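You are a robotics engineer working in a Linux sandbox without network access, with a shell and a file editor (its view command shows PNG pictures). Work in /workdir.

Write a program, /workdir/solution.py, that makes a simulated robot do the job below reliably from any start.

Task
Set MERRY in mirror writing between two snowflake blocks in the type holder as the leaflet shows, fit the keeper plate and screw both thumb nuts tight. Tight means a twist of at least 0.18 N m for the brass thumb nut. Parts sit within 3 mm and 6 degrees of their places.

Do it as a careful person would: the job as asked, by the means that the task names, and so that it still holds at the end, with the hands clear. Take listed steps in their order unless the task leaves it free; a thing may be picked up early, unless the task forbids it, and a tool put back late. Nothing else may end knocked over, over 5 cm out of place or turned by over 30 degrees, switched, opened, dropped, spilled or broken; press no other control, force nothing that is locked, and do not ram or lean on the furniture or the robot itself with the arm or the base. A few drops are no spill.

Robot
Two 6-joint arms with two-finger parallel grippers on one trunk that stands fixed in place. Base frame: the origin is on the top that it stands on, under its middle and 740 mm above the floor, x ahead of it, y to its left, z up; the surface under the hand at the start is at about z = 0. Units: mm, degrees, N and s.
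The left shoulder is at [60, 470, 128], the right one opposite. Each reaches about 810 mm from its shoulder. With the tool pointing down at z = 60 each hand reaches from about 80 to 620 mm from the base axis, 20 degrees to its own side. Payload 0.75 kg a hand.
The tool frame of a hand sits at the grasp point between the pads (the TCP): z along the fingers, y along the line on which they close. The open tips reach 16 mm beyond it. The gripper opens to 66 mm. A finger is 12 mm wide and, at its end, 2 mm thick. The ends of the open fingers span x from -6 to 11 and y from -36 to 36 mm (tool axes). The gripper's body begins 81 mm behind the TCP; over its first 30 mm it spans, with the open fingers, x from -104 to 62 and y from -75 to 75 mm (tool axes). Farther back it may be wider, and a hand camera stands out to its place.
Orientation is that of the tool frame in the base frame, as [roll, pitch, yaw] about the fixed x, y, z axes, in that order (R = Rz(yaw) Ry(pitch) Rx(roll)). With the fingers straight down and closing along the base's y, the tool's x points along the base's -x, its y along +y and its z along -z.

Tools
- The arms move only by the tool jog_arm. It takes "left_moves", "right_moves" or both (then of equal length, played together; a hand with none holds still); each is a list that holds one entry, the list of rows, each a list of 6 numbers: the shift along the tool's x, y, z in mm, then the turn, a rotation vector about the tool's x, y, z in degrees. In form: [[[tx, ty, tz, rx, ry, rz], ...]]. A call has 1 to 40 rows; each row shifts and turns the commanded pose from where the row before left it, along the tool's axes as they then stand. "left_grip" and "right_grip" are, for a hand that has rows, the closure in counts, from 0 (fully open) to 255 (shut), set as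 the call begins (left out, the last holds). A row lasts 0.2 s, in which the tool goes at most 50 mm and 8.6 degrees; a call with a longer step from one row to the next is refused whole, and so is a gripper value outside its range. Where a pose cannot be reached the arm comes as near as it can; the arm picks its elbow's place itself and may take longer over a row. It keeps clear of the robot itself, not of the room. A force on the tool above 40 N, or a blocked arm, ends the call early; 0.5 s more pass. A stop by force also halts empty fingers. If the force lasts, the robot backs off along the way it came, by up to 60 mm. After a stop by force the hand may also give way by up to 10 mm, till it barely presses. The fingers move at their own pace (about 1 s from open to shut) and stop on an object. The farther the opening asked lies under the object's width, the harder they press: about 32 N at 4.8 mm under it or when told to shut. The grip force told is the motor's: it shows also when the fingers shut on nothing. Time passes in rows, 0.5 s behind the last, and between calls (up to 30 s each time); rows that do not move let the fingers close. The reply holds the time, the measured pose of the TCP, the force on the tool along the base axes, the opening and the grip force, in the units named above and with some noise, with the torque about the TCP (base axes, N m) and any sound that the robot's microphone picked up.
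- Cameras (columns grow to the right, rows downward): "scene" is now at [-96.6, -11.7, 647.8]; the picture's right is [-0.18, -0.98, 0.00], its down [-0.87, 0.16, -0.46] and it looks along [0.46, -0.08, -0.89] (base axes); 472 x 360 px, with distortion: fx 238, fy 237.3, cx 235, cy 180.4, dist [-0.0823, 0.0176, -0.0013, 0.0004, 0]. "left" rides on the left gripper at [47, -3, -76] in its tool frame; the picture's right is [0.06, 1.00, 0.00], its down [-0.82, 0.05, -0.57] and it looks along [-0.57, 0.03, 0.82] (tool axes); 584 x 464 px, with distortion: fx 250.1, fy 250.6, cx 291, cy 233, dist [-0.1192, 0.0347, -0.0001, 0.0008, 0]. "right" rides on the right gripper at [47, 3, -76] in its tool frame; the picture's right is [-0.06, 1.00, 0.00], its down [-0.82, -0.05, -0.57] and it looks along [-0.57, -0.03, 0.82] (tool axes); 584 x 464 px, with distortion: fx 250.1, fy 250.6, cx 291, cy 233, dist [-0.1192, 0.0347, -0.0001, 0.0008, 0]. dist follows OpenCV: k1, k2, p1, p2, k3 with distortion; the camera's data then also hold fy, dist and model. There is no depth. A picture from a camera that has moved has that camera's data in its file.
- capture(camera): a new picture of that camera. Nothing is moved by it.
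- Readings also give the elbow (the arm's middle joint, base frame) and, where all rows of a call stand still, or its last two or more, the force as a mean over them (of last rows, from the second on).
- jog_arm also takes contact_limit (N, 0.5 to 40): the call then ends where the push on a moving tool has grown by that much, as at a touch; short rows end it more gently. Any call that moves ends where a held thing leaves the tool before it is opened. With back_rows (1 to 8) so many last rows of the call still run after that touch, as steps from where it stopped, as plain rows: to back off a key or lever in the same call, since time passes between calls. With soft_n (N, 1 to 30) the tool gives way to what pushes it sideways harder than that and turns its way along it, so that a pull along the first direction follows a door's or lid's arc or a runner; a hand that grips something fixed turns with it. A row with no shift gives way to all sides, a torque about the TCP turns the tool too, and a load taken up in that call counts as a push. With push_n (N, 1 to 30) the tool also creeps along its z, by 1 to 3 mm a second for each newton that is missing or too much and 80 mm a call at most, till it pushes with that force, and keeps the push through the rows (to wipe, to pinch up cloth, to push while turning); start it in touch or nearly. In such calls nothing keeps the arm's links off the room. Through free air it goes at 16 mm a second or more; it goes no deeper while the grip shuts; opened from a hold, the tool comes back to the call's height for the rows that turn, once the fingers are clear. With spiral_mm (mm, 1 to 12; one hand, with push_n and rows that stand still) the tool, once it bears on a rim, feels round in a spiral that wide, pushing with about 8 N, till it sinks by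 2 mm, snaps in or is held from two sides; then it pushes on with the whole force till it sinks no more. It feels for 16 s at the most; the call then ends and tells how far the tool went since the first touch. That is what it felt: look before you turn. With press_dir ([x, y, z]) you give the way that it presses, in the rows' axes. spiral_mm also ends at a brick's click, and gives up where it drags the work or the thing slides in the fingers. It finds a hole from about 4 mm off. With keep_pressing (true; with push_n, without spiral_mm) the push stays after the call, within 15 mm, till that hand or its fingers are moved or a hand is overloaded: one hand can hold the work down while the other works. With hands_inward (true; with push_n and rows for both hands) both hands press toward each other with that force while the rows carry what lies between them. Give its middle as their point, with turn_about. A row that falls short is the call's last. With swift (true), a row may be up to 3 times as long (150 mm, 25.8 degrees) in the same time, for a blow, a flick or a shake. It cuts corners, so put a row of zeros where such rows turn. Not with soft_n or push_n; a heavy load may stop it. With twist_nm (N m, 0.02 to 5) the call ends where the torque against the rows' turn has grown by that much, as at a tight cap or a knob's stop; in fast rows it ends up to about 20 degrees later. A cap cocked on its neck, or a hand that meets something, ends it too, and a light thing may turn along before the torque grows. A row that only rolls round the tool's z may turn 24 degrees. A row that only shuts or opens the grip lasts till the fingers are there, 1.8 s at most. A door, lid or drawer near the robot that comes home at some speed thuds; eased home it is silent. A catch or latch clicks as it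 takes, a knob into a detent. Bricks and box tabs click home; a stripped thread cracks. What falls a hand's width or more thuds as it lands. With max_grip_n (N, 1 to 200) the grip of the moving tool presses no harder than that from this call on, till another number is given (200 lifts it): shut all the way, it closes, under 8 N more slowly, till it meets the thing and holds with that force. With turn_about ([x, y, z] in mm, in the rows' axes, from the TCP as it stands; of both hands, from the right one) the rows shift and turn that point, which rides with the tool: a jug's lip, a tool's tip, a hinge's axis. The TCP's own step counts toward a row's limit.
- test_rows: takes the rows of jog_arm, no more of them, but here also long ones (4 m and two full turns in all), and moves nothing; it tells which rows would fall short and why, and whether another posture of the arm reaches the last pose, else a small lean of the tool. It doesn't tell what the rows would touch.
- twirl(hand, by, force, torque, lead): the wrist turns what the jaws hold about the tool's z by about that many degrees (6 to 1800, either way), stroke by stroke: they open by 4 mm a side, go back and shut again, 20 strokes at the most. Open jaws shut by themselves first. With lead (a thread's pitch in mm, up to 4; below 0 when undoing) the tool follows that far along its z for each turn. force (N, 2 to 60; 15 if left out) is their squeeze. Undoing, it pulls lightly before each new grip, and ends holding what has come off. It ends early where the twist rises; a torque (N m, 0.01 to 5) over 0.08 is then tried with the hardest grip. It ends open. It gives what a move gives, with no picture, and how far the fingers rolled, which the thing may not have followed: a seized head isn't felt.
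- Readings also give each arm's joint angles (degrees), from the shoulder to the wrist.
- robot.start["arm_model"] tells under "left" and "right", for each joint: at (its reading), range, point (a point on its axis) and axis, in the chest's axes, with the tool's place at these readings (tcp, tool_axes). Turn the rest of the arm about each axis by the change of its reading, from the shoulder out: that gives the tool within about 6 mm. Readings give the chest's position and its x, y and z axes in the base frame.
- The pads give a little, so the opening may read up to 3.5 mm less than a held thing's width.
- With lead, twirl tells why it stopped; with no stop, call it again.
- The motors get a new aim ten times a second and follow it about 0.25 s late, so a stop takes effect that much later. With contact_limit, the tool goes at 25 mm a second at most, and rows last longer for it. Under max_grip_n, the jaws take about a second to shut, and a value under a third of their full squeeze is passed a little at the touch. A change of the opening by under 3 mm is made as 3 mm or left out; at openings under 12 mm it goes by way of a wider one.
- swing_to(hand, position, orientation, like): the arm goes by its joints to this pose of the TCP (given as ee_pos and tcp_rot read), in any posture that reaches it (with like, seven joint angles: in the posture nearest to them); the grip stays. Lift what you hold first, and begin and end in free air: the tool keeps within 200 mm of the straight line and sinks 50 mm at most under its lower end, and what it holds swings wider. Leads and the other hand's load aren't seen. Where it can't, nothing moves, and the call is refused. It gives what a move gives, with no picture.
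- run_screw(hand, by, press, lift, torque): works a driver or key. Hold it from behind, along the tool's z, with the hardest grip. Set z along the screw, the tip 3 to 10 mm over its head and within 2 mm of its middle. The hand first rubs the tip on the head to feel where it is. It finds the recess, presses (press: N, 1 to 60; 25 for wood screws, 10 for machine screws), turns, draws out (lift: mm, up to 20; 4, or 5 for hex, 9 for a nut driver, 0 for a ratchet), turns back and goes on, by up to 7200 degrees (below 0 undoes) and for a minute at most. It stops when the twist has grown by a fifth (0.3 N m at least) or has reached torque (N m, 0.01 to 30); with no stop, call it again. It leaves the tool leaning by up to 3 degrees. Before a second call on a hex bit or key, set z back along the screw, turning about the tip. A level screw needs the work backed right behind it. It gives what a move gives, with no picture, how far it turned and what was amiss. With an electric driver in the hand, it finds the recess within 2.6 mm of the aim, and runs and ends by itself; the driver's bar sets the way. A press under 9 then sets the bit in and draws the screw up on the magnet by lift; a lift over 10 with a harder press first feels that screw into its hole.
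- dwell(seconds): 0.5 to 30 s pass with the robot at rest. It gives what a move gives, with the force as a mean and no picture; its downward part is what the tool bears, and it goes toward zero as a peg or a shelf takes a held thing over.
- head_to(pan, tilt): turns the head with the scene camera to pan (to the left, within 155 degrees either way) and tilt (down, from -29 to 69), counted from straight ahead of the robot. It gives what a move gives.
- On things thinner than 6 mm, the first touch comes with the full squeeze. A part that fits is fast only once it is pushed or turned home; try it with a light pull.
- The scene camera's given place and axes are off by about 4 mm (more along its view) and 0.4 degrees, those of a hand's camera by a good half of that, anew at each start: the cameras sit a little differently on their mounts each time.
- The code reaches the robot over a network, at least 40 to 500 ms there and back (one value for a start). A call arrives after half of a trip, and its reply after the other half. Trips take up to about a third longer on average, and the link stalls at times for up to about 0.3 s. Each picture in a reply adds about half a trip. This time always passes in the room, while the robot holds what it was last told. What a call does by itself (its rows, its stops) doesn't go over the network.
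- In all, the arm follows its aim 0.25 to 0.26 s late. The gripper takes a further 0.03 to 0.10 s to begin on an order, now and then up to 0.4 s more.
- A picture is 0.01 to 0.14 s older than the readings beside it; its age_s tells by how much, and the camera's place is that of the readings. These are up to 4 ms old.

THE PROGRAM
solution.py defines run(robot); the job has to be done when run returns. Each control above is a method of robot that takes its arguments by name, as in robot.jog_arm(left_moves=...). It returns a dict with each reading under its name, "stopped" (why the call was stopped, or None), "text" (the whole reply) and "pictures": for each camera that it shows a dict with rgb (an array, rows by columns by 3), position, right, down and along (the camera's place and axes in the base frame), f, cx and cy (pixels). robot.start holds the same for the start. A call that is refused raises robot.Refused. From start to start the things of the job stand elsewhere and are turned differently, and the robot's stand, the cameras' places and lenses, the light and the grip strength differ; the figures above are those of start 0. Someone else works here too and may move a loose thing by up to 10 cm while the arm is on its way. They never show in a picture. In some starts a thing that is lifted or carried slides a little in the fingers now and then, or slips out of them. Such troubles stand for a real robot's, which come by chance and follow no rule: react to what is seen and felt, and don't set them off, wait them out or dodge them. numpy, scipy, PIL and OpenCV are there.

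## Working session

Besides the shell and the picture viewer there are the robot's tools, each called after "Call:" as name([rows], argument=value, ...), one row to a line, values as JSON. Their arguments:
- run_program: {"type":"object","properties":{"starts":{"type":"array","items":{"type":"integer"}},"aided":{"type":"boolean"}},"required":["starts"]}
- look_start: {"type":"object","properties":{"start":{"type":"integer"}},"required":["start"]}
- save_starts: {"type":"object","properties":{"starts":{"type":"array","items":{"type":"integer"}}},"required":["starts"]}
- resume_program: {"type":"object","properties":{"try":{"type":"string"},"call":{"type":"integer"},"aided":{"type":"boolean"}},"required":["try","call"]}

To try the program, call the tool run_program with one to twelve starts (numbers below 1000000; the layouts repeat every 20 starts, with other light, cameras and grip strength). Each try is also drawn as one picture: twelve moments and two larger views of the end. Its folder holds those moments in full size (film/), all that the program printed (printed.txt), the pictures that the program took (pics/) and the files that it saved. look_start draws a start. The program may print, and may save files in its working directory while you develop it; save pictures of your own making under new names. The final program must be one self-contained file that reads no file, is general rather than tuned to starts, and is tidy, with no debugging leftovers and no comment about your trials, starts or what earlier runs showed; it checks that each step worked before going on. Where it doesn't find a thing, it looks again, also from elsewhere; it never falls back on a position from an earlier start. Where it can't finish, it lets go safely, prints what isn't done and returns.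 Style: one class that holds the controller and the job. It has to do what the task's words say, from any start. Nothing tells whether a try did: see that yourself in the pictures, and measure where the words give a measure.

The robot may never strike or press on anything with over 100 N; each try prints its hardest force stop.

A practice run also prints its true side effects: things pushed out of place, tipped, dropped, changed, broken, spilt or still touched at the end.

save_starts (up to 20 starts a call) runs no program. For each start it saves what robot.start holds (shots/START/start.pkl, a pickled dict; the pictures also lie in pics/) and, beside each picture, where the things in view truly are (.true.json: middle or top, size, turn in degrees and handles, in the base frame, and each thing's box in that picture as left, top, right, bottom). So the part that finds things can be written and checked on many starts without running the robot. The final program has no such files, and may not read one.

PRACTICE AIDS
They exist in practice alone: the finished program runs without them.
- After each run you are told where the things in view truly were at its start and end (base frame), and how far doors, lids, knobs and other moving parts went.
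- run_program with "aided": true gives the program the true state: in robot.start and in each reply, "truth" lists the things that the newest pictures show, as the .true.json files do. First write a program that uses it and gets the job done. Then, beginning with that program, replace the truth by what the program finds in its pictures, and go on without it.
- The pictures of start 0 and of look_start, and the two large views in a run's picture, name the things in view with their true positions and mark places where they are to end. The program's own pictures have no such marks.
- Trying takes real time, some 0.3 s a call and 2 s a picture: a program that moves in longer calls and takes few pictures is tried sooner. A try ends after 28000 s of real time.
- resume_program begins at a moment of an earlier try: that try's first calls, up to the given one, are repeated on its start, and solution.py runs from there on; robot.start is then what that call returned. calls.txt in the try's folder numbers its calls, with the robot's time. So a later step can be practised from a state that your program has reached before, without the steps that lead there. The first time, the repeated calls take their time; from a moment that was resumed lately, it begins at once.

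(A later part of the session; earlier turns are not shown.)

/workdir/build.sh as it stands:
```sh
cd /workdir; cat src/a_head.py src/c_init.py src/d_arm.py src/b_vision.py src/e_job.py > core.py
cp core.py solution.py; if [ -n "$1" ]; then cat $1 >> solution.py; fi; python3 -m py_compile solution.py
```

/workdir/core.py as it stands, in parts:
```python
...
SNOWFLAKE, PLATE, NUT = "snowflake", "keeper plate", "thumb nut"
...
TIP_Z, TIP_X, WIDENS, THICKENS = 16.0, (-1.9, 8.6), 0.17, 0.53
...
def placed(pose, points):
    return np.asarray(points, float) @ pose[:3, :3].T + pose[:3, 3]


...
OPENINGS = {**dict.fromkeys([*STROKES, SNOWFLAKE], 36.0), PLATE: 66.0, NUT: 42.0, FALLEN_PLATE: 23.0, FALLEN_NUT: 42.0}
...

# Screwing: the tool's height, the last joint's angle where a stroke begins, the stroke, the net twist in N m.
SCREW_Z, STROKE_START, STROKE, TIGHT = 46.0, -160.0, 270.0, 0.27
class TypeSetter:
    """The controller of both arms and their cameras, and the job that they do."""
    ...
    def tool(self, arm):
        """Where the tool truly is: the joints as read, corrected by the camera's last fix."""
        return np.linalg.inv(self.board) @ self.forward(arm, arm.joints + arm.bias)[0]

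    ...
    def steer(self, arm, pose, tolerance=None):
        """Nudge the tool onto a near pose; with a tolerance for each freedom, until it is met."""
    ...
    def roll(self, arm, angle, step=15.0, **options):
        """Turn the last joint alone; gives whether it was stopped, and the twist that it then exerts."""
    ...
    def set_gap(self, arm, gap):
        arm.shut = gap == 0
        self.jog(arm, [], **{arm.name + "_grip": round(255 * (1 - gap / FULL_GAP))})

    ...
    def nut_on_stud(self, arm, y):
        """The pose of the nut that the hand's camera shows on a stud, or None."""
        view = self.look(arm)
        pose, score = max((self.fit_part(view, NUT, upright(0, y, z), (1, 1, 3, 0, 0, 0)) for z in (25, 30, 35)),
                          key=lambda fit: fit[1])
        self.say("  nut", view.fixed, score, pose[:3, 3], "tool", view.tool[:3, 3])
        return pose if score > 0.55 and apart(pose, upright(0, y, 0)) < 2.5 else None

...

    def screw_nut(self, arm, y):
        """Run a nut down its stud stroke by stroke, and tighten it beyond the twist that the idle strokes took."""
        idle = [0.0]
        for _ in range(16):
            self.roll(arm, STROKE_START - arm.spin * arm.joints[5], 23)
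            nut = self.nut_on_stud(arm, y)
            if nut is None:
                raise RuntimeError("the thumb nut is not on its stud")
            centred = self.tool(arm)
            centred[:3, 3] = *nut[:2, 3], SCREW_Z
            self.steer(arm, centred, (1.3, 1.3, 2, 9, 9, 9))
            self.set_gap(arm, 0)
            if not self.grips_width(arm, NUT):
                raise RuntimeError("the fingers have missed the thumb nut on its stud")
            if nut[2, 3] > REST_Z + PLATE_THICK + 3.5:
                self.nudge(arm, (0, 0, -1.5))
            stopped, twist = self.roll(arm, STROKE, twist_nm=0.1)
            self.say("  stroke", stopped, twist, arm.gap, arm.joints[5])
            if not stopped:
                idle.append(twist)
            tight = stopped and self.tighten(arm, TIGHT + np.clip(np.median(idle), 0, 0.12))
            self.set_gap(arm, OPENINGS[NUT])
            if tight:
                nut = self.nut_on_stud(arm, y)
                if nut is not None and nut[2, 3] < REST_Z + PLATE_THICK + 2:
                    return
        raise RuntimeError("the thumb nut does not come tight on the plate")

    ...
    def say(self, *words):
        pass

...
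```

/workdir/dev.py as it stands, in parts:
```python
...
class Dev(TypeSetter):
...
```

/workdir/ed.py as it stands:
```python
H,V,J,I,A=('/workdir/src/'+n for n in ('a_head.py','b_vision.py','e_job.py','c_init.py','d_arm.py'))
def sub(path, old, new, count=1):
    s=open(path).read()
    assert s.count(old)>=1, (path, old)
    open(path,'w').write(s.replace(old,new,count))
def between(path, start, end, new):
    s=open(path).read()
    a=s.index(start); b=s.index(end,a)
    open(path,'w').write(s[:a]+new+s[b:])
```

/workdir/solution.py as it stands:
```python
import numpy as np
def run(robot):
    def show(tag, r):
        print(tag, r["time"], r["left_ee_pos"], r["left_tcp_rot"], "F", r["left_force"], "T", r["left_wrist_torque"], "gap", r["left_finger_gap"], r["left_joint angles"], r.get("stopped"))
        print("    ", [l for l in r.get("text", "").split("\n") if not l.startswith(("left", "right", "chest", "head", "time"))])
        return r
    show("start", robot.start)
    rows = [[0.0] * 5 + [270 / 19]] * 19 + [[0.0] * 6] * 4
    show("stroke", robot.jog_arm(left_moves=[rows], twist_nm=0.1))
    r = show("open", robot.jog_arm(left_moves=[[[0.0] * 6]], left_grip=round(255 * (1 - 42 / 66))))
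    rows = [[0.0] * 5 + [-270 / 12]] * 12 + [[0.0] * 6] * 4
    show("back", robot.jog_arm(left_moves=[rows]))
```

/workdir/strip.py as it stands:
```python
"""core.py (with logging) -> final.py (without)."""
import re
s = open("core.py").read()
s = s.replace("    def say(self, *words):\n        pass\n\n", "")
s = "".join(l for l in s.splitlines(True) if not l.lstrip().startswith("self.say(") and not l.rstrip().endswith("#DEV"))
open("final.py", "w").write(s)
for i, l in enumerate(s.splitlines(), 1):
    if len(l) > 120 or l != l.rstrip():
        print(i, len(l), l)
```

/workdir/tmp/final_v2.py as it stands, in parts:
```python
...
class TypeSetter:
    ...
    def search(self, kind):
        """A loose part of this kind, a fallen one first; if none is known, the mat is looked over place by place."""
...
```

```bash
cd /workdir && cp tmp/final_v2.py solution.py && python3 - <<'EOF'
import re, glob, numpy as np
for f in sorted(glob.glob("runs/03[23]_start*/out.txt")):
    rows = []
    for l in open(f):
        m = re.search(r"nut (True|False) ([\d.]+) \[\s*(\S+)\s+(\S+)\s+(\S+?)\s*\] tool \[\s*(\S+)\s+(\S+)\s+(\S+?)\s*\]", l)
        if m: rows.append([float(x) for x in m.groups()[1:]])
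    rows = np.array(rows)
    if not len(rows): continue
    for side in (-1, 1):
        r = rows[np.sign(rows[:, 2]) == side]
        print(f[5:16], side, " ".join(f"{t:.0f}({n:.0f})" for n, t in zip(r[:, 3], r[:, 6])))
EOF
```

```text
032_start0/ -1 64(27) 54(31) 43(30) 46(29) 47(28) 47(28) 47(27) 44(26) 44(25) 45(25) 45(25)
032_start0/ 1 67(24) 55(29) 41(29) 46(28) 46(28) 45(27) 45(26) 46(25) 46(25) 46(27) 45(24) 46(24)
032_start12 -1 67(34) 66(26) 53(30) 44(29) 42(28) 48(27) 48(26) 48(26) 45(25) 44(24) 45(24) 45(24)
032_start12 1 66(30) 57(29) 42(29) 44(28) 45(27) 46(26) 47(26) 47(25) 48(24) 47(26)
032_start14 -1 66(28) 56(29) 42(29) 41(28) 44(27) 44(27) 44(26) 45(25) 45(24) 45(23) 45(24)
032_start14 1 66(26) 55(30) 42(29) 42(28) 47(28) 47(27) 49(26) 48(26) 43(25) 47(25)
032_start18 -1 65(23) 66(21) 52(30) 41(30) 47(29) 47(29) 49(27) 48(26) 44(26) 49(25) 44(24) 46(25)
032_start18 1 65(25) 52(30) 43(29) 43(28) 45(28) 45(27) 44(26) 44(26) 48(25) 44(25)
032_start2/ -1 64(25) 54(30) 42(29) 46(28) 48(28) 49(26) 47(26) 47(25) 48(25) 48(24) 48(24)
032_start2/ 1 63(27) 57(29) 45(28) 47(28) 44(26) 46(26) 46(25) 46(25) 47(24) 46(26)
032_start4/ -1 67(28) 55(30) 43(29) 46(28) 46(28) 47(26) 44(26) 48(25) 48(25) 48(24) 48(24)
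032_start4/ 1 66(24) 65(31) 54(30) 41(29) 46(28) 49(27) 44(27) 44(26) 45(26) 45(25) 46(26)
032_start5/ -1 66(28) 55(30) 43(29) 44(28) 43(28) 45(27) 44(26) 44(25) 44(24) 45(23) 45(24)
032_start5/ 1 67(30) 55(29) 41(29) 42(28) 43(27) 46(26) 43(25) 48(25) 45(25) 47(24)
032_start7/ -1 65(21) 56(30) 44(30) 43(29) 45(28) 44(28) 45(26) 45(26) 45(25) 44(24) 44(25)
032_start7/ 1 65(31) 54(29) 41(29) 44(28) 46(27) 47(26) 46(26) 45(26) 45(24) 46(25)
032_start9/ -1 66(23) 55(30) 45(30) 43(29) 47(28) 48(27) 48(27) 44(26) 45(25) 46(24) 45(25)
032_start9/ 1 66(26) 55(29) 42(29) 42(28) 44(27) 45(26) 45(26) 45(25) 44(24) 44(23) 45(24)
033_start1/ -1 68(25) 52(30) 42(30) 44(29) 44(28) 44(27) 47(26) 49(26) 44(25) 48(24) 47(24)
033_start1/ 1 63(27) 58(30) 41(29) 43(28) 47(27) 43(27) 48(26) 48(25) 46(25) 45(26)
033_start21 -1 66(30) 54(31) 41(29) 47(28) 48(28) 48(27) 48(26) 48(26) 48(25) 48(24) 47(25)
033_start21 1 65(23) 55(30) 41(29) 43(28) 48(27) 43(27) 48(26) 43(25) 49(24) 44(25)
033_start34 -1 66(35) 56(30) 47(29) 47(28) 49(28) 47(27) 49(26) 47(26) 48(25) 44(24) 48(24)
033_start34 1 66(27) 53(30) 42(29) 44(29) 45(28) 44(27) 48(26) 44(26) 49(25) 47(24) 44(24)
033_start38 -1 66(33) 54(30) 44(30) 47(29) 47(28) 44(27) 46(26) 45(26) 48(25) 44(24) 48(24)
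033_start38 1 65(24) 58(30) 41(29) 44(28) 44(27) 46(27) 45(26) 45(26) 45(24) 44(25)
```

View /workdir/tmp/force95.png

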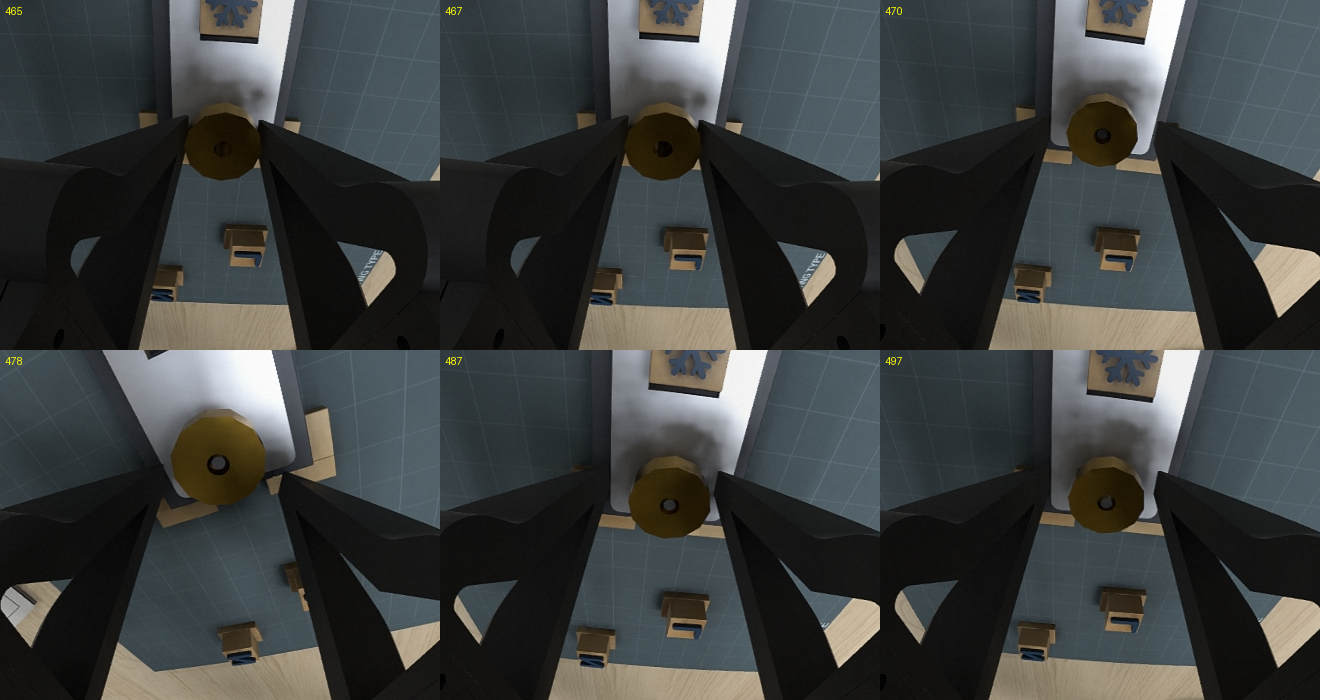

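```bash
cd /workdir && python3 - <<'EOF'
from ed import *
sub(J, '''    def screw_nut(self, arm, y):''', '''    def wind_back(self, arm):
        """Turn the open hand back for the next stroke, with its fingertips clear of the plate."""
        clear = self.tool(arm)
        clear[2, 3] = max(clear[2, 3], SCREW_Z + 1)
        self.steer(arm, clear, (3, 3, 2.5, 9, 9, 9))
        if self.roll(arm, STROKE_START - arm.spin * arm.joints[5], 23)[0]:
            raise RuntimeError("the open fingers have met something beside the thumb nut")

    def screw_nut(self, arm, y):''')
sub(J, '''            self.roll(arm, STROKE_START - arm.spin * arm.joints[5], 23)
            nut = self.nut_on_stud(arm, y)''', '''            self.wind_back(arm)
            nut = self.nut_on_stud(arm, y)''')
sub(J, '''            centred[:3, 3] = *nut[:2, 3], SCREW_Z
''', '''            centred[:3, 3] = *nut[:2, 3], np.clip(nut[2, 3] + TIP_Z + 4, SCREW_Z, SCREW_Z + 4)
''')
sub(J, '''            self.say("  stroke", stopped, twist, arm.gap, arm.joints[5])''', '''            self.say("  stroke", stopped, twist, arm.gap, arm.joints[5], "z", self.tool(arm)[2, 3])''')
sub(H, "# Screwing: the tool's height,", "# Screwing: the tool's least height,")
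EOF
sh build.sh dev.py && grep -n -A42 "def wind_back" core.py
```

```text
1436:    def wind_back(self, arm):
1437-        """Turn the open hand back for the next stroke, with its fingertips clear of the plate."""
1438-        clear = self.tool(arm)
1439-        clear[2, 3] = max(clear[2, 3], SCREW_Z + 1)
1440-        self.steer(arm, clear, (3, 3, 2.5, 9, 9, 9))
1441-        if self.roll(arm, STROKE_START - arm.spin * arm.joints[5], 23)[0]:
1442-            raise RuntimeError("the open fingers have met something beside the thumb nut")
1443-
1444-    def screw_nut(self, arm, y):
1445-        """Run a nut down its stud stroke by stroke, and tighten it beyond the twist that the idle strokes took."""
1446-        idle = [0.0]
1447-        for _ in range(16):
1448-            self.wind_back(arm)
1449-            nut = self.nut_on_stud(arm, y)
1450-            if nut is None:
1451-                raise RuntimeError("the thumb nut is not on its stud")
1452-            centred = self.tool(arm)
1453-            centred[:3, 3] = *nut[:2, 3], np.clip(nut[2, 3] + TIP_Z + 4, SCREW_Z, SCREW_Z + 4)
1454-            self.steer(arm, centred, (1.3, 1.3, 2, 9, 9, 9))
1455-            self.set_gap(arm, 0)
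1456-            if not self.grips_width(arm, NUT):
1457-                raise RuntimeError("the fingers have missed the thumb nut on its stud")
1458-            if nut[2, 3] > REST_Z + PLATE_THICK + 3.5:
1459-                self.nudge(arm, (0, 0, -1.5))
1460-            stopped, twist = self.roll(arm, STROKE, twist_nm=0.1)
1461-            self.say("  stroke", stopped, twist, arm.gap, arm.joints[5], "z", self.tool(arm)[2, 3])
1462-            if not stopped:
1463-                idle.append(twist)
1464-            tight = stopped and self.tighten(arm, TIGHT + np.clip(np.median(idle), 0, 0.12))
1465-            self.set_gap(arm, OPENINGS[NUT])
1466-            if tight:
1467-                nut = self.nut_on_stud(arm, y)
1468-                if nut is not None and nut[2, 3] < REST_Z + PLATE_THICK + 2:
1469-                    return
1470-        raise RuntimeError("the thumb nut does not come tight on the plate")
1471-
1472-    def fit_nut(self, arm):
1473-        """Put a nut on the stud at this arm's side, unless one is there, and screw it tight."""
1474-        y = arm.side * STUD_Y
1475-        self.set_gap(arm, OPENINGS[NUT])
1476-        self.travel(arm, downward((0, y, SCREW_Z + 20), arm.side * 90))
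1477-        if self.nut_on_stud(arm, y) is None:
1478-            self.fetch(arm, NUT, upright(0, y, REST_Z + PLATE_THICK))Traceback (most recent call last):
  File "<stdin>", line 18, in <module>
  File "/workdir/ed.py", line 4, in sub
    assert s.count(old)>=1, (path, old)
           ^^^^^^^^^^^^^^^
AssertionError: ('/workdir/src/a_head.py', "# Screwing: the tool's height,")
```

Call:
run_program(starts=[92,95,1,14,11,19,8,6], aided=true)

```text
start 92: the program ran to its end; ended at 879 s after 581 calls; force stops 0; side effects: none; picture: runs/037_start92/film.png
truly, at the start (base frame, mm): snowflake type block middle [277.0, 151.0, 20.0], turned 24.0 degrees; letter m type block middle [162.0, 184.0, 20.0], turned -94.0 degrees; letter e type block middle [350.0, 200.0, 20.0], turned -90.0 degrees; letter r type block middle [164.0, 96.0, 20.0], turned -90.0 degrees; letter r type block middle [350.0, 148.0, 20.0], turned -90.0 degrees; letter y type block middle [226.0, 200.0, 20.0], turned -90.0 degrees; snowflake type block middle [164.0, 148.0, 20.0], turned -90.0 degrees; keeper plate middle [355.0, -100.0, 23.0], turned -90.0 degrees; brass thumb nut middle [280.0, -275.0, 16.0], turned -90.0 degrees; brass thumb nut middle [210.0, -275.0, 16.0], turned -90.0 degrees; leaflet middle [530.0, -43.0, 133.0], turned -90.0 degrees; iron type holder middle [250.0, -60.0, 26.0], turned -90.0 degrees; type project board middle [250.0, -60.0, 10.0], turned -90.0 degrees; letter n type block middle [288.0, 200.0, 20.0], turned -90.0 degrees; letter l type block middle [226.0, 148.0, 20.0], turned -90.0 degrees
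truly, at the end (base frame, mm): snowflake type block middle [249.0, -125.0, 25.0], turned 90.0 degrees; letter m type block middle [249.0, -104.0, 25.0], turned -90.0 degrees; letter e type block middle [249.0, -82.0, 25.0], turned -90.0 degrees; letter r type block middle [249.0, -60.0, 25.0], turned -90.0 degrees; letter r type block middle [249.0, -38.0, 25.0], turned -90.0 degrees; letter y type block middle [249.0, -16.0, 25.0], turned -90.0 degrees; snowflake type block middle [249.0, 6.0, 25.0], turned -90.0 degrees; keeper plate middle [250.0, -59.0, 22.0], turned -90.0 degrees; brass thumb nut middle [248.0, -171.0, 32.0], turned -172.0 degrees; brass thumb nut middle [249.0, 53.0, 32.0], turned -134.0 degrees; letter n type block middle [287.0, 201.0, 20.0], turned -90.0 degrees; tin middle [125.0, -655.0, 12.0], turned -90.0 degrees; letter l type block middle [225.0, 149.0, 20.0], turned -90.0 degrees; iron type holder middle [249.0, -59.0, 26.0], turned -90.0 degrees; type project board middle [249.0, -59.0, 10.0], turned -90.0 degrees
Trouble: the snowflake does not go into the holder
Done.

start 95: the program ran to its end; ended at 920 s after 674 calls; force stops 0; side effects: none; picture: runs/037_start95/film.png
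truly, at the start (base frame, mm): snowflake type block middle [288.0, 148.0, 20.0], turned -90.0 degrees; letter m type block middle [164.0, 200.0, 20.0], turned -90.0 degrees; letter e type block middle [350.0, 200.0, 20.0], turned -90.0 degrees; letter r type block middle [164.0, 96.0, 20.0], turned -90.0 degrees; letter r type block middle [335.0, 132.0, 20.0], turned -135.0 degrees; letter y type block middle [218.0, 195.0, 20.0], turned 158.0 degrees; snowflake type block middle [164.0, 148.0, 20.0], turned -90.0 degrees; keeper plate middle [355.0, -100.0, 23.0], turned -90.0 degrees; brass thumb nut middle [271.0, -256.0, 16.0], turned -165.0 degrees; brass thumb nut middle [210.0, -275.0, 16.0], turned -90.0 degrees; leaflet middle [530.0, -85.0, 133.0], turned -90.0 degrees; iron type holder middle [250.0, -60.0, 26.0], turned -90.0 degrees; type project board middle [250.0, -60.0, 10.0], turned -90.0 degrees; letter n type block middle [288.0, 200.0, 20.0], turned -90.0 degrees; letter l type block middle [226.0, 148.0, 20.0], turned -90.0 degrees
truly, at the end (base frame, mm): snowflake type block middle [250.0, -125.0, 25.0], turned -90.0 degrees; letter m type block middle [250.0, -103.0, 25.0], turned -90.0 degrees; letter e type block middle [250.0, -81.0, 25.0], turned -90.0 degrees; letter r type block middle [250.0, -59.0, 25.0], turned -90.0 degrees; letter r type block middle [250.0, -37.0, 25.0], turned -90.0 degrees; letter y type block middle [250.0, -16.0, 25.0], turned -90.0 degrees; snowflake type block middle [250.0, 7.0, 25.0], turned -90.0 degrees; keeper plate middle [250.0, -58.0, 22.0], turned -90.0 degrees; brass thumb nut middle [249.0, -171.0, 32.0], turned 107.0 degrees; brass thumb nut middle [250.0, 53.0, 32.0], turned -131.0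 degrees; letter n type block middle [288.0, 200.0, 20.0], turned -90.0 degrees; tin middle [125.0, -655.0, 12.0], turned -90.0 degrees; letter l type block middle [226.0, 148.0, 20.0], turned -90.0 degrees; snowman middle [30.0, -650.0, 31.0], turned -90.0 degrees; iron type holder middle [250.0, -59.0, 26.0], turned -90.0 degrees; type project board middle [250.0, -60.0, 10.0], turned -90.0 degrees
Done.

start 1: the program ran to its end; ended at 825 s after 522 calls; force stops 0; side effects: none; picture: runs/037_start1/film.png
truly, at the start (base frame, mm): snowflake type block middle [388.0, 198.0, 20.0], turned -90.0 degrees; letter m type block middle [264.0, 250.0, 20.0], turned -90.0 degrees; letter e type block middle [435.0, 257.0, 20.0], turned -13.0 degrees; letter r type block middle [264.0, 146.0, 20.0], turned -90.0 degrees; letter r type block middle [450.0, 198.0, 20.0], turned -90.0 degrees; letter y type block middle [326.0, 250.0, 20.0], turned -90.0 degrees; snowflake type block middle [264.0, 198.0, 20.0], turned -90.0 degrees; keeper plate middle [455.0, -50.0, 23.0], turned -90.0 degrees; brass thumb nut middle [380.0, -225.0, 16.0], turned -90.0 degrees; brass thumb nut middle [310.0, -225.0, 16.0], turned -90.0 degrees; letter n type block middle [388.0, 250.0, 20.0], turned -90.0 degrees; letter l type block middle [326.0, 198.0, 20.0], turned -90.0 degrees; tin middle [225.0, -605.0, 12.0], turned -90.0 degrees; iron type holder middle [350.0, -10.0, 26.0], turned -90.0 degrees; type project board middle [350.0, -10.0, 10.0], turned -90.0 degrees; leaflet middle [622.0, -75.0, 133.0], turned -88.0 degrees
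truly, at the end (base frame, mm): snowflake type block middle [349.0, -76.0, 25.0], turned -90.0 degrees; letter m type block middle [349.0, -54.0, 25.0], turned -90.0 degrees; letter e type block middle [349.0, -32.0, 25.0], turned -90.0 degrees; letter r type block middle [349.0, -10.0, 25.0], turned -90.0 degrees; letter r type block middle [349.0, 11.0, 25.0], turned -90.0 degrees; letter y type block middle [349.0, 33.0, 25.0], turned -90.0 degrees; snowflake type block middle [349.0, 56.0, 25.0], turned -90.0 degrees; keeper plate middle [350.0, -9.0, 22.0], turned -90.0 degrees; brass thumb nut middle [349.0, -121.0, 32.0], turned -174.0 degrees; brass thumb nut middle [349.0, 103.0, 32.0], turned -112.0 degrees; tin middle [225.0, -605.0, 12.0], turned -90.0 degrees; letter n type block middle [387.0, 250.0, 20.0], turned -90.0 degrees; snowman middle [130.0, -600.0, 31.0], turned -90.0 degrees; letter l type block middle [325.0, 198.0, 20.0], turned -90.0 degrees; cube middle [35.0, -605.0, 18.0], turned -78.0 degrees
Trouble: the thumb nut is no longer where it was seen
Done.

start 14: the program ran to its end; ended at 822 s after 506 calls; force stops 0; side effects: none; picture: runs/037_start14/film.png
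truly, at the start (base frame, mm): snowflake type block middle [370.0, 180.0, 20.0], turned 168.0 degrees; letter m type block middle [264.0, 250.0, 20.0], turned -90.0 degrees; letter e type block middle [450.0, 250.0, 20.0], turned -90.0 degrees; letter r type block middle [264.0, 146.0, 20.0], turned -90.0 degrees; letter r type block middle [430.0, 178.0, 20.0], turned -91.0 degrees; letter y type block middle [326.0, 250.0, 20.0], turned -90.0 degrees; snowflake type block middle [264.0, 198.0, 20.0], turned -90.0 degrees; keeper plate middle [455.0, -50.0, 23.0], turned -90.0 degrees; brass thumb nut middle [380.0, -225.0, 16.0], turned -90.0 degrees; brass thumb nut middle [310.0, -225.0, 16.0], turned -90.0 degrees; letter l type block middle [326.0, 198.0, 20.0], turned -90.0 degrees; letter n type block middle [388.0, 250.0, 20.0], turned -90.0 degrees; tin middle [225.0, -605.0, 12.0], turned -90.0 degrees; iron type holder middle [350.0, -10.0, 26.0], turned -90.0 degrees; type project board middle [350.0, -10.0, 10.0], turned -90.0 degrees; snowman middle [130.0, -600.0, 31.0], turned -90.0 degrees
truly, at the end (base frame, mm): snowflake type block middle [348.0, -77.0, 25.0], turned 90.0 degrees; letter m type block middle [348.0, -55.0, 25.0], turned -90.0 degrees; letter e type block middle [348.0, -33.0, 25.0], turned -90.0 degrees; letter r type block middle [348.0, -11.0, 25.0], turned -90.0 degrees; letter r type block middle [348.0, 11.0, 25.0], turned -90.0 degrees; letter y type block middle [348.0, 32.0, 25.0], turned -90.0 degrees; snowflake type block middle [349.0, 56.0, 25.0], turned -90.0 degrees; keeper plate middle [349.0, -10.0, 22.0], turned -90.0 degrees; brass thumb nut middle [348.0, -122.0, 32.0], turned -168.0 degrees; brass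 thumb nut middle [349.0, 102.0, 32.0], turned -111.0 degrees; tin middle [225.0, -605.0, 12.0], turned -90.0 degrees; letter n type block middle [387.0, 249.0, 20.0], turned -90.0 degrees; snowman middle [130.0, -600.0, 31.0], turned -90.0 degrees; letter l type block middle [325.0, 197.0, 20.0], turned -90.0 degrees; cube middle [35.0, -605.0, 18.0], turned -78.0 degrees
Done.

start 11: the program ran to its end; ended at 910 s after 537 calls; force stops 0; side effects: none; picture: runs/037_start11/film.png
truly, at the start (base frame, mm): snowflake type block middle [338.0, 148.0, 20.0], turned -90.0 degrees; letter m type block middle [214.0, 200.0, 20.0], turned -90.0 degrees; letter e type block middle [410.0, 212.0, 20.0], turned 147.0 degrees; letter r type block middle [214.0, 96.0, 20.0], turned -90.0 degrees; letter r type block middle [400.0, 148.0, 20.0], turned -90.0 degrees; letter y type block middle [276.0, 200.0, 20.0], turned -90.0 degrees; snowflake type block middle [214.0, 148.0, 20.0], turned -90.0 degrees; keeper plate middle [405.0, -100.0, 23.0], turned -90.0 degrees; brass thumb nut middle [330.0, -275.0, 16.0], turned -90.0 degrees; brass thumb nut middle [260.0, -275.0, 16.0], turned -90.0 degrees; iron type holder middle [300.0, -60.0, 26.0], turned -90.0 degrees; type project board middle [300.0, -60.0, 10.0], turned -90.0 degrees; leaflet middle [563.0, -3.0, 133.0], turned -88.0 degrees; letter n type block middle [338.0, 200.0, 20.0], turned -90.0 degrees; letter l type block middle [276.0, 148.0, 20.0], turned -90.0 degrees
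truly, at the end (base frame, mm): snowflake type block middle [300.0, -126.0, 25.0], turned -90.0 degrees; letter m type block middle [300.0, -104.0, 25.0], turned -90.0 degrees; letter e type block middle [300.0, -82.0, 25.0], turned -90.0 degrees; letter r type block middle [300.0, -60.0, 25.0], turned -90.0 degrees; letter r type block middle [300.0, -39.0, 25.0], turned -90.0 degrees; letter y type block middle [300.0, -16.0, 25.0], turned -90.0 degrees; snowflake type block middle [300.0, 6.0, 25.0], turned -90.0 degrees; keeper plate middle [300.0, -59.0, 22.0], turned -90.0 degrees; brass thumb nut middle [299.0, -171.0, 32.0], turned -175.0 degrees; brass thumb nut middle [300.0, 53.0, 32.0], turned -113.0 degrees; tin middle [175.0, -655.0, 12.0], turned -90.0 degrees; letter n type block middle [338.0, 200.0, 20.0], turned -90.0 degrees; snowman middle [80.0, -650.0, 31.0], turned -90.0 degrees; letter l type block middle [276.0, 148.0, 20.0], turned -90.0 degrees; cube middle [-15.0, -655.0, 18.0], turned -78.0 degrees; iron type holder middle [299.0, -59.0, 26.0], turned -90.0 degrees
Done.

start 19: the program ran to its end; ended at 781 s after 526 calls; force stops 0; side effects: none; picture: runs/037_start19/film.png
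truly, at the start (base frame, mm): snowflake type block middle [288.0, 148.0, 20.0], turned -90.0 degrees; letter m type block middle [164.0, 200.0, 20.0], turned -90.0 degrees; letter e type block middle [350.0, 200.0, 20.0], turned -90.0 degrees; letter r type block middle [164.0, 96.0, 20.0], turned -90.0 degrees; letter r type block middle [350.0, 148.0, 20.0], turned -90.0 degrees; letter y type block middle [226.0, 200.0, 20.0], turned -90.0 degrees; snowflake type block middle [164.0, 148.0, 20.0], turned -90.0 degrees; keeper plate middle [355.0, -100.0, 23.0], turned -90.0 degrees; brass thumb nut middle [280.0, -275.0, 16.0], turned -90.0 degrees; brass thumb nut middle [215.0, -294.0, 16.0], turned 5.0 degrees; letter n type block middle [288.0, 200.0, 20.0], turned -90.0 degrees; leaflet middle [527.0, -69.0, 133.0], turned -92.0 degrees; iron type holder middle [250.0, -60.0, 26.0], turned -90.0 degrees; type project board middle [250.0, -60.0, 10.0], turned -90.0 degrees; letter l type block middle [226.0, 148.0, 20.0], turned -90.0 degrees
truly, at the end (base frame, mm): snowflake type block middle [249.0, -125.0, 25.0], turned -90.0 degrees; letter m type block middle [249.0, -104.0, 25.0], turned -90.0 degrees; letter e type block middle [249.0, -82.0, 25.0], turned -90.0 degrees; letter r type block middle [249.0, -60.0, 25.0], turned -90.0 degrees; letter r type block middle [250.0, -38.0, 25.0], turned -90.0 degrees; letter y type block middle [250.0, -16.0, 25.0], turned -90.0 degrees; snowflake type block middle [250.0, 6.0, 25.0], turned -90.0 degrees; keeper plate middle [249.0, -59.0, 22.0], turned -90.0 degrees; brass thumb nut middle [249.0, -171.0, 32.0], turned -87.0 degrees; brass thumb nut middle [249.0, 53.0, 32.0], turned -14.0 degrees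; letter n type block middle [288.0, 200.0, 20.0], turned -90.0 degrees; tin middle [125.0, -655.0, 12.0], turned -90.0 degrees; letter l type block middle [226.0, 148.0, 20.0], turned -90.0 degrees; snowman middle [30.0, -650.0, 31.0], turned -90.0 degrees; iron type holder middle [249.0, -59.0, 26.0], turned -90.0 degrees; type project board middle [250.0, -60.0, 10.0], turned -90.0 degrees
Done.

start 8: the program ran to its end; ended at 871 s after 530 calls; force stops 0; side effects: none; picture: runs/037_start8/film.png
truly, at the start (base frame, mm): snowflake type block middle [288.0, 148.0, 20.0], turned -90.0 degrees; letter m type block middle [164.0, 200.0, 20.0], turned -90.0 degrees; letter e type block middle [350.0, 200.0, 20.0], turned -90.0 degrees; letter r type block middle [164.0, 96.0, 20.0], turned -90.0 degrees; letter r type block middle [350.0, 148.0, 20.0], turned -90.0 degrees; letter y type block middle [226.0, 200.0, 20.0], turned -90.0 degrees; snowflake type block middle [182.0, 151.0, 20.0], turned -175.0 degrees; keeper plate middle [355.0, -100.0, 23.0], turned -90.0 degrees; brass thumb nut middle [280.0, -275.0, 16.0], turned -90.0 degrees; brass thumb nut middle [210.0, -275.0, 16.0], turned -90.0 degrees; letter n type block middle [288.0, 200.0, 20.0], turned -90.0 degrees; leaflet middle [528.0, -123.0, 133.0], turned -93.0 degrees; iron type holder middle [250.0, -60.0, 26.0], turned -90.0 degrees; type project board middle [250.0, -60.0, 10.0], turned -90.0 degrees; letter l type block middle [226.0, 148.0, 20.0], turned -90.0 degrees
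truly, at the end (base frame, mm): snowflake type block middle [249.0, -125.0, 25.0], turned -90.0 degrees; letter m type block middle [249.0, -103.0, 25.0], turned -90.0 degrees; letter e type block middle [249.0, -81.0, 25.0], turned -90.0 degrees; letter r type block middle [249.0, -60.0, 25.0], turned -90.0 degrees; letter r type block middle [249.0, -38.0, 25.0], turned -90.0 degrees; letter y type block middle [249.0, -16.0, 25.0], turned -90.0 degrees; snowflake type block middle [249.0, 7.0, 25.0], turned -90.0 degrees; keeper plate middle [250.0, -58.0, 22.0], turned -90.0 degrees; brass thumb nut middle [249.0, -171.0, 32.0], turned -176.0 degrees; brass thumb nut middle [249.0, 53.0, 32.0], turned -115.0 degrees; letter n type block middle [287.0, 201.0, 20.0], turned -90.0 degrees; tin middle [125.0, -655.0, 12.0], turned -90.0 degrees; letter l type block middle [225.0, 149.0, 20.0], turned -90.0 degrees; snowman middle [30.0, -650.0, 31.0], turned -90.0 degrees; leaflet middle [528.0, -123.0, 133.0], turned -93.0 degrees; iron type holder middle [249.0, -59.0, 26.0], turned -90.0 degrees
Done.

start 6: the program ran to its end; ended at 807 s after 522 calls; force stops 0; side effects: none; picture: runs/037_start6/film.png
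truly, at the start (base frame, mm): snowflake type block middle [288.0, 148.0, 20.0], turned -90.0 degrees; letter m type block middle [164.0, 200.0, 20.0], turned -90.0 degrees; letter e type block middle [350.0, 200.0, 20.0], turned -90.0 degrees; letter r type block middle [164.0, 96.0, 20.0], turned -90.0 degrees; letter r type block middle [350.0, 148.0, 20.0], turned -90.0 degrees; letter y type block middle [226.0, 200.0, 20.0], turned -90.0 degrees; snowflake type block middle [177.0, 156.0, 20.0], turned 115.0 degrees; keeper plate middle [355.0, -100.0, 23.0], turned -90.0 degrees; brass thumb nut middle [280.0, -275.0, 16.0], turned -90.0 degrees; brass thumb nut middle [210.0, -275.0, 16.0], turned -90.0 degrees; leaflet middle [525.0, -76.0, 133.0], turned -88.0 degrees; letter n type block middle [288.0, 200.0, 20.0], turned -90.0 degrees; iron type holder middle [250.0, -60.0, 26.0], turned -90.0 degrees; type project board middle [250.0, -60.0, 10.0], turned -90.0 degrees; letter l type block middle [226.0, 148.0, 20.0], turned -90.0 degrees
truly, at the end (base frame, mm): snowflake type block middle [248.0, -126.0, 25.0], turned -90.0 degrees; letter m type block middle [248.0, -104.0, 25.0], turned -90.0 degrees; letter e type block middle [248.0, -82.0, 25.0], turned -90.0 degrees; letter r type block middle [248.0, -61.0, 25.0], turned -90.0 degrees; letter r type block middle [248.0, -39.0, 25.0], turned -90.0 degrees; letter y type block middle [248.0, -17.0, 25.0], turned -90.0 degrees; snowflake type block middle [248.0, 6.0, 25.0], turned 90.0 degrees; keeper plate middle [248.0, -59.0, 22.0], turned -90.0 degrees; brass thumb nut middle [247.0, -172.0, 32.0], turned -174.0 degrees; brass thumb nut middle [248.0, 52.0, 32.0], turned -109.0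 degrees; letter n type block middle [286.0, 200.0, 20.0], turned -90.0 degrees; tin middle [125.0, -655.0, 12.0], turned -90.0 degrees; letter l type block middle [224.0, 148.0, 20.0], turned -90.0 degrees; snowman middle [30.0, -650.0, 31.0], turned -90.0 degrees; iron type holder middle [247.0, -60.0, 26.0], turned -90.0 degrees; type project board middle [248.0, -60.0, 10.0], turned -90.0 degrees
Done.
```

```bash
cd /workdir && grep -n -B1 -A1 "SCREW_Z, STROKE" src/*.py | cut -c1-170; cat > zs.py <<'EOF'
import re, glob, sys, numpy as np
for f in sorted(glob.glob(f"runs/{sys.argv[1]}_start*/out.txt")):
    out = {-1: [], 1: []}; side = -1
    for l in open(f):
        m = re.search(r"nut (True|False) ([\d.]+) \[\s*(\S+)\s+(\S+)\s+(\S+?)\s*\] tool \[\s*(\S+)\s+(\S+)\s+(\S+?)\s*\]", l)
        if m:
            r = [float(x) for x in m.groups()[1:]]; side = int(np.sign(r[2])); out[side].append(f"{r[6]:.0f}({r[3]:.0f})")
        m = re.search(r"stroke (True|False) (\S+) .* z (\S+)", l)
        if m: out[side].append(f"{'S' if m[1] == 'True' else 's'}{float(m[3]):.0f}")
        m = re.search(r"twist (\S+) (\S+)", l)
        if m: out[side].append(f"{float(m[1]) * 100:.0f}")
    for side in (-1, 1): print(f[9:16], side, " ".join(out[side][1:]))
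EOF
python3 zs.py 037; grep -n -B32 -A6 "TROUBLE" runs/037_start92/out.txt | cut -c1-150
```

```text
src/c_init.py-26-# Screwing: the tool's height, the last joint's angle where a stroke begins, the stroke, the net twist in N m.
src/c_init.py:27:SCREW_Z, STROKE_START, STROKE, TIGHT = 46.0, -160.0, 270.0, 0.27
src/c_init.py-28-
start1/ -1 54(30) s50 48(29) s47 46(29) s50 51(28) s45 50(27) s46 45(26) s45 45(26) s44 49(25) s46 47(24) S47 20 18 22 28 33 35 47(25)
start1/ 1 67(26) 57(30) s45 43(29) s49 49(28) s47 46(27) s45 46(27) s45 45(26) s45 45(25) s45 45(25) S44 9 16 8 15 18 19 23 13 19 27 11 22 27 23 23 27 29 29 20 31 30 32 37 31 35 35 40 44(25)
start11 -1 54(30) s49 47(30) s50 50(29) s47 46(28) s49 50(27) s48 49(26) s48 48(26) s46 46(25) s46 46(24) S46 19 33 38 43 46(25)
start11 1 54(30) s49 48(29) s46 46(28) s47 46(28) s49 50(27) s43 50(26) s45 45(26) s44 51(24) S44 9 18 15 10 17 20 20 22 22 16 22 28 26 20 25 27 25 21 31 27 26 33 35 31 33 43(25)
start14 -1 51(29) s50 48(29) s47 46(28) s50 50(28) s49 49(27) s44 44(26) s48 48(25) s46 47(24) s44 46(23) S45 25 25 30 29 32 45(24)
start14 1 59(30) s49 47(29) s46 45(28) s46 46(28) s45 45(27) s46 46(26) s45 45(26) s45 45(25) S45 17 16 18 18 24 19 23 22 12 26 28 23 25 24 24 29 29 35 35 45(25)
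start19 -1 56(30) s51 51(30) s50 50(29) s50 50(29) s50 50(28) s47 46(27) s49 49(26) s47 47(25) s47 47(25) s47 48(24) S47 21 30 43 37 48(24)
start19 1 56(29) s48 47(29) s49 48(28) s47 48(27) s48 48(27) s44 45(26) s48 49(25) s44 44(24) S46 15 16 15 17 18 21 19 18 22 17 16 21 21 24 17 27 25 26 24 27 27 27 29 32 46(26)
start6/ -1 52(29) s48 47(28) s46 46(28) s45 45(27) s49 49(26) s45 45(26) s45 45(25) s44 45(24) s47 48(24) S47 22 19 25 34 32 46 47(24)
start6/ 1 58(29) s47 46(28) s49 49(28) s48 48(27) s48 48(26) s47 47(26) s46 46(24) s46 46(24) S43 8 14 5 18 9 17 6 13 14 12 13 9 15 12 17 22 21 20 20 18 21 29 21 24 24 27 30 33 35 43(26)
start8/ -1 54(30) s48 48(30) s50 50(29) s50 51(28) s48 49(27) s48 49(26) s47 47(26) s47 48(25) s47 46(24) S46 19 23 38 34 34 46(24)
start8/ 1 56(30) s49 47(29) s50 50(28) s49 49(28) s49 49(27) s47 47(26) s46 47(25) s46 46(24) S47 9 18 15 12 17 18 19 14 25 12 25 23 25 16 29 33 28 28 27 28 12 23 24 12 12 19 16 19 25 30 26 24 29 40 38 36 47(26)
start92 -1 54(30) s50 48(30) s47 46(29) s49 50(28) s50 51(27) s45 45(26) s45 45(26) s45 45(25) s45 45(24) S44 18 18 24 25 40 42 45(25)
start92 1 53(30) s47 44(29) s47 46(28) s47 47(27) s46 46(26) s45 45(26) s44 45(25) s44 49(24) S44 17 20 18 18 18 23 18 15 18 20 22 21 19 29 24 25 32 33 25 32 35 43 49(23) S45 20 31 39 37 37 45(24)
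start95 -1 47(30) s49 50(29) s50 51(28) s49 49(28) s48 48(27) s47 48(26) s46 48(26) s48 48(25) s46 48(24) S45 14 18 16 21 32 29 43 45(24)
start95 1 56(30) s47 46(29) s48 47(28) s47 46(28) s49 49(27) s47 47(26) s46 46(25) s46 45(25) S45 18 18 26 13 13 5 0 16 15 15 22 24 21 25 24 22 22 25 25 26 30 25 25 32 33 33 33 26 41 45(24) S45 22 35 44 41 39 45(24)
95-[212 v49]   wall [ 2.3 -2.   2.4 -0.1 -0.3 -0. ]
96-[213 v49]   wall [ 1.7 -1.7  2.1 -0.3 -0.6  0. ]
97-[214 v49]   wall [-0.9 -0.1  0.7 -0.2 -0.6  0. ]
98-[215 v50]    face 20.80 True 0.96 0 [-0.1  0.1 -0.1 -0.   0.   0.4]
99-[215 v50]   seen [-1.2 -0.1  0.5 -0.3 -0.6  0.4]
100-[217 v51]    face 20.80 True 0.97 0 [-0.   0.1  0.1 -0.  -0.   0.3]
101-[223 v51]   over [-1.2  1.5 -2.7 -0.8  0.4 -0.1]
102-[224 v51]   dip  [ 2.3 -0.1  3.  -1.1  0.2  0. ]
103-[225 v51]   wall [ 2.2 -0.5  2.7 -1.1  0.1  0.2]
104-[226 v51]   wall [ 1.9 -1.5  2.5 -1.2  0.1  0.3]
105-[227 v51]   wall [ 1.6 -2.1  2.  -1.7 -0.4  0.2]
106-[228 v51]   wall [ 0.7 -1.7  1.8 -1.9 -0.6  0.4]
107-[229 v51]   wall [-1.1 -0.7  0.3 -1.8 -0.5  0.6]
108-[230 v52]    face 20.80 True 0.96 0 [-0.1 -0.1  0.4 -0.   0.   0.1]
109-[230 v52]   seen [-1.3 -1.   0.8 -1.8 -0.5  0.6]
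110-[232 v53]    face 20.80 True 0.96 0 [ 0.1  0.3 -0.8 -0.  -0.   0.3]
111-[238 v53]   over [ 1.7 -0.9  1.4 -0.3  0.2 -0.1]
112-[239 v53]   dip  [ 4.3 -0.4  3.2 -1.2 -0.3  0.1]
113-[240 v53]   wall [ 3.9 -1.4  1.9 -1.7 -0.8  0.3]
114-[241 v53]   wall [ 1.7 -0.9  1.5 -1.7 -0.9  0.3]
115-[242 v53]   wall [-1.3 -0.4  0.2 -1.7 -0.9  0.3]
116-[243 v54]    face 20.80 True 0.97 0 [-0.1 -0.2  0.6  0.  -0.  -0.1]
117-[243 v54]   seen [-1.6 -0.7  0.8 -1.7 -0.9  0.2]
118-[245 v55]    face 20.80 True 0.97 0 [-0.  -0.   0.3 -0.  -0.   0.1]
119-[250 v55]   over [ 0.5  0.1 -1.1 -0.8  0.2 -0.2]
120-[251 v55]   dip  [ 3.5  0.9  3.4 -1.4 -0.2 -0. ]
121-[252 v55]   wall [ 3.4 -0.6  2.3 -2.1 -0.5  0.2]
122-[253 v55]   wall [ 2.2 -1.3  2.  -2.5 -0.8  0.3]
123-[254 v55]   wall [ 1.1 -1.1  1.7 -2.6 -1.1  0.1]
124-[255 v55]   wall [-1.3 -0.7  0.6 -2.7 -0.9  0.4]
125-[256 v56]    face 20.80 True 0.96 0 [-0.1 -0.2  0.9  0.  -0.  -0.1]
126-[256 v56]   seen [-1.6 -0.8  1.2 -2.8 -0.9  0.2]
127:[256 v56] TROUBLE the snowflake does not go into the holder
128-[265 v57] line True [('sn', (0.95), -0.8, -67.0, 180.0), ('M', (0.97), -0.8, -45.1, 0.0), ('E', (0.98), -0.8, -23.5, 0.3), ('R', (0.97), -0.6, -1.
129-[274 v60] grip snowflake 20.80 True 0.93 [-0.2  0.5  0.7  0.1  0.1  0.3]
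130-[274 v60]    face 20.80 True 0.96 0 [ 0.  -0.1  1.   0.   0.   0. ]
131-[278 v61]    face 20.80 True 0.96 0 [-0.1 -0.   0.4  0.  -0.  -0.1]
132-[280 v62]    face 20.80 True 0.96 0 [ 0.   0.  -0.1 -0.   0.   0.1]
133-[283 v62]   over [-0.6  0.2 -0.1  0.5  0.4 -0.1]
```

```bash
cd /workdir && for s in 1 19 14; do echo "== $s"; grep "stroke\|twist" runs/037_start$s/out.txt | sed -n 1,17p | cut -c1-80 | awk '{$1="";$2=""; printf "%s |", $0}'; echo; done; echo; grep "stroke\|twist\|EXP\|extra" runs/029_start42/out.txt | cut -c1-120 | awk '{$1="";$2=""; printf "%s |", $0}' | cut -c1-5000
```

```text
== 1
  stroke False 0.12 25.10 109.95 z 50.49 |  stroke False 0.12 25.10 109.84 z 46.83 |  stroke False 0.01 25.10 109.79 z 50.32 |  stroke False 0.03 25.10 109.49 z 44.80 |  stroke False 0.00 25.10 110.09 z 45.63 |  stroke False 0.12 25.10 109.86 z 45.22 |  stroke False 0.01 25.10 109.87 z 43.96 |  stroke False 0.01 25.10 110.09 z 46.15 |  stroke True -0.22 25.10 -84.29 z 46.77 |  twist 0.20 0.28 -83.34 |  twist 0.18 0.28 -80.57 |  twist 0.22 0.28 -77.58 |  twist 0.28 0.28 -74.61 |  twist 0.33 0.28 -71.75 |  twist 0.35 0.28 -68.77 |  stroke False 0.06 25.10 -109.31 z 45.47 |  stroke False 0.13 25.10 -110.17 z 48.81 |
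== 19
  stroke False 0.02 26.90 109.66 z 50.82 |  stroke False 0.04 27.20 109.86 z 50.47 |  stroke False 0.05 26.90 109.84 z 50.22 |  stroke False -0.00 26.50 109.74 z 49.54 |  stroke False 0.09 25.20 109.95 z 46.77 |  stroke False 0.03 25.20 109.83 z 48.69 |  stroke False 0.01 25.20 110.02 z 46.81 |  stroke False -0.02 25.20 109.40 z 46.84 |  stroke False 0.09 25.20 109.78 z 47.45 |  stroke True -0.23 25.20 -109.25 z 47.41 |  twist 0.21 0.29 -108.37 |  twist 0.30 0.29 -105.60 |  twist 0.43 0.29 -102.98 |  twist 0.37 0.29 -99.95 |  stroke False 0.00 26.90 -109.66 z 47.81 |  stroke False 0.10 26.90 -109.74 z 49.21 |  stroke False 0.11 25.20 -109.66 z 47.45 |
== 14
  stroke False -0.02 25.10 109.96 z 49.60 |  stroke False 0.05 25.10 109.66 z 46.51 |  stroke False 0.00 25.10 110.26 z 49.76 |  stroke False 0.06 25.10 109.59 z 48.81 |  stroke False 0.07 25.10 110.07 z 44.47 |  stroke False 0.01 25.20 109.58 z 47.78 |  stroke False 0.01 25.20 109.58 z 46.16 |  stroke False 0.06 25.10 109.92 z 44.12 |  stroke True -0.27 25.10 -84.31 z 45.28 |  twist 0.25 0.28 -83.81 |  twist 0.25 0.28 -80.47 |  twist 0.30 0.28 -77.95 |  twist 0.29 0.28 -75.02 |  twist 0.32 0.28 -72.12 |  stroke False 0.11 25.10 -108.93 z 49.09 |  stroke False -0.01 25.10 -110.58 z 46.42 |  stroke False 0.03 25.10 -109.75 z 45.95 |
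grep: runs/029_start42/out.txt: No such file or directory
```

```bash
cd /workdir && python3 - <<'EOF'
from ed import *
sub(I, "# Screwing: the tool's height, the last joint's angle where a stroke begins, the stroke, the net twist in N m.",
       "# Screwing: the tool's least height, the last joint's angle where a stroke begins, the stroke, the net twist in N m.")
EOF
cat dev.py > dev_twist.py; cat >> dev_twist.py <<'EOF'


def true_yaw(self, y):
    T = self.last.get("truth") or []
    return [t["yaw"] for t in T if "nut" in t["name"] and abs(placed(np.linalg.inv(self.board), t["centre"])[1] - y) < 20]


def screw_and_probe(self, arm, y):
    TypeSetter.screw_nut(self, arm, y)
    self.wind_back(arm)
    nut = self.nut_on_stud(arm, y)
    self.say("PROBE", arm.name, "before", true_yaw(self, y))
    for limit in (0.12, 0.15, 0.18, 0.21, 0.24, 0.28):
        centred = self.tool(arm)
        centred[:3, 3] = *nut[:2, 3], SCREW_Z
        self.steer(arm, centred, (1.3, 1.3, 2, 9, 9, 9))
        self.set_gap(arm, 0)
        self.robot.capture(camera=arm.name)
        a, q = true_yaw(self, y), arm.joints[5]
        stopped, twist = self.roll(arm, 17, 0.5, twist_nm=limit)
        text = self.last.get("stopped")
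        self.robot.capture(camera=arm.name)
        self.say("PROBE", arm.name, limit, a, true_yaw(self, y), "joint", arm.joints[5] - q, "gap", arm.gap, "twist", twist, (text or "")[:130])
        self.set_gap(arm, OPENINGS[NUT])


Dev.screw_nut = screw_and_probe
EOF
sh build.sh dev_twist.py && python3 strip.py
```

```text
(no output)
```

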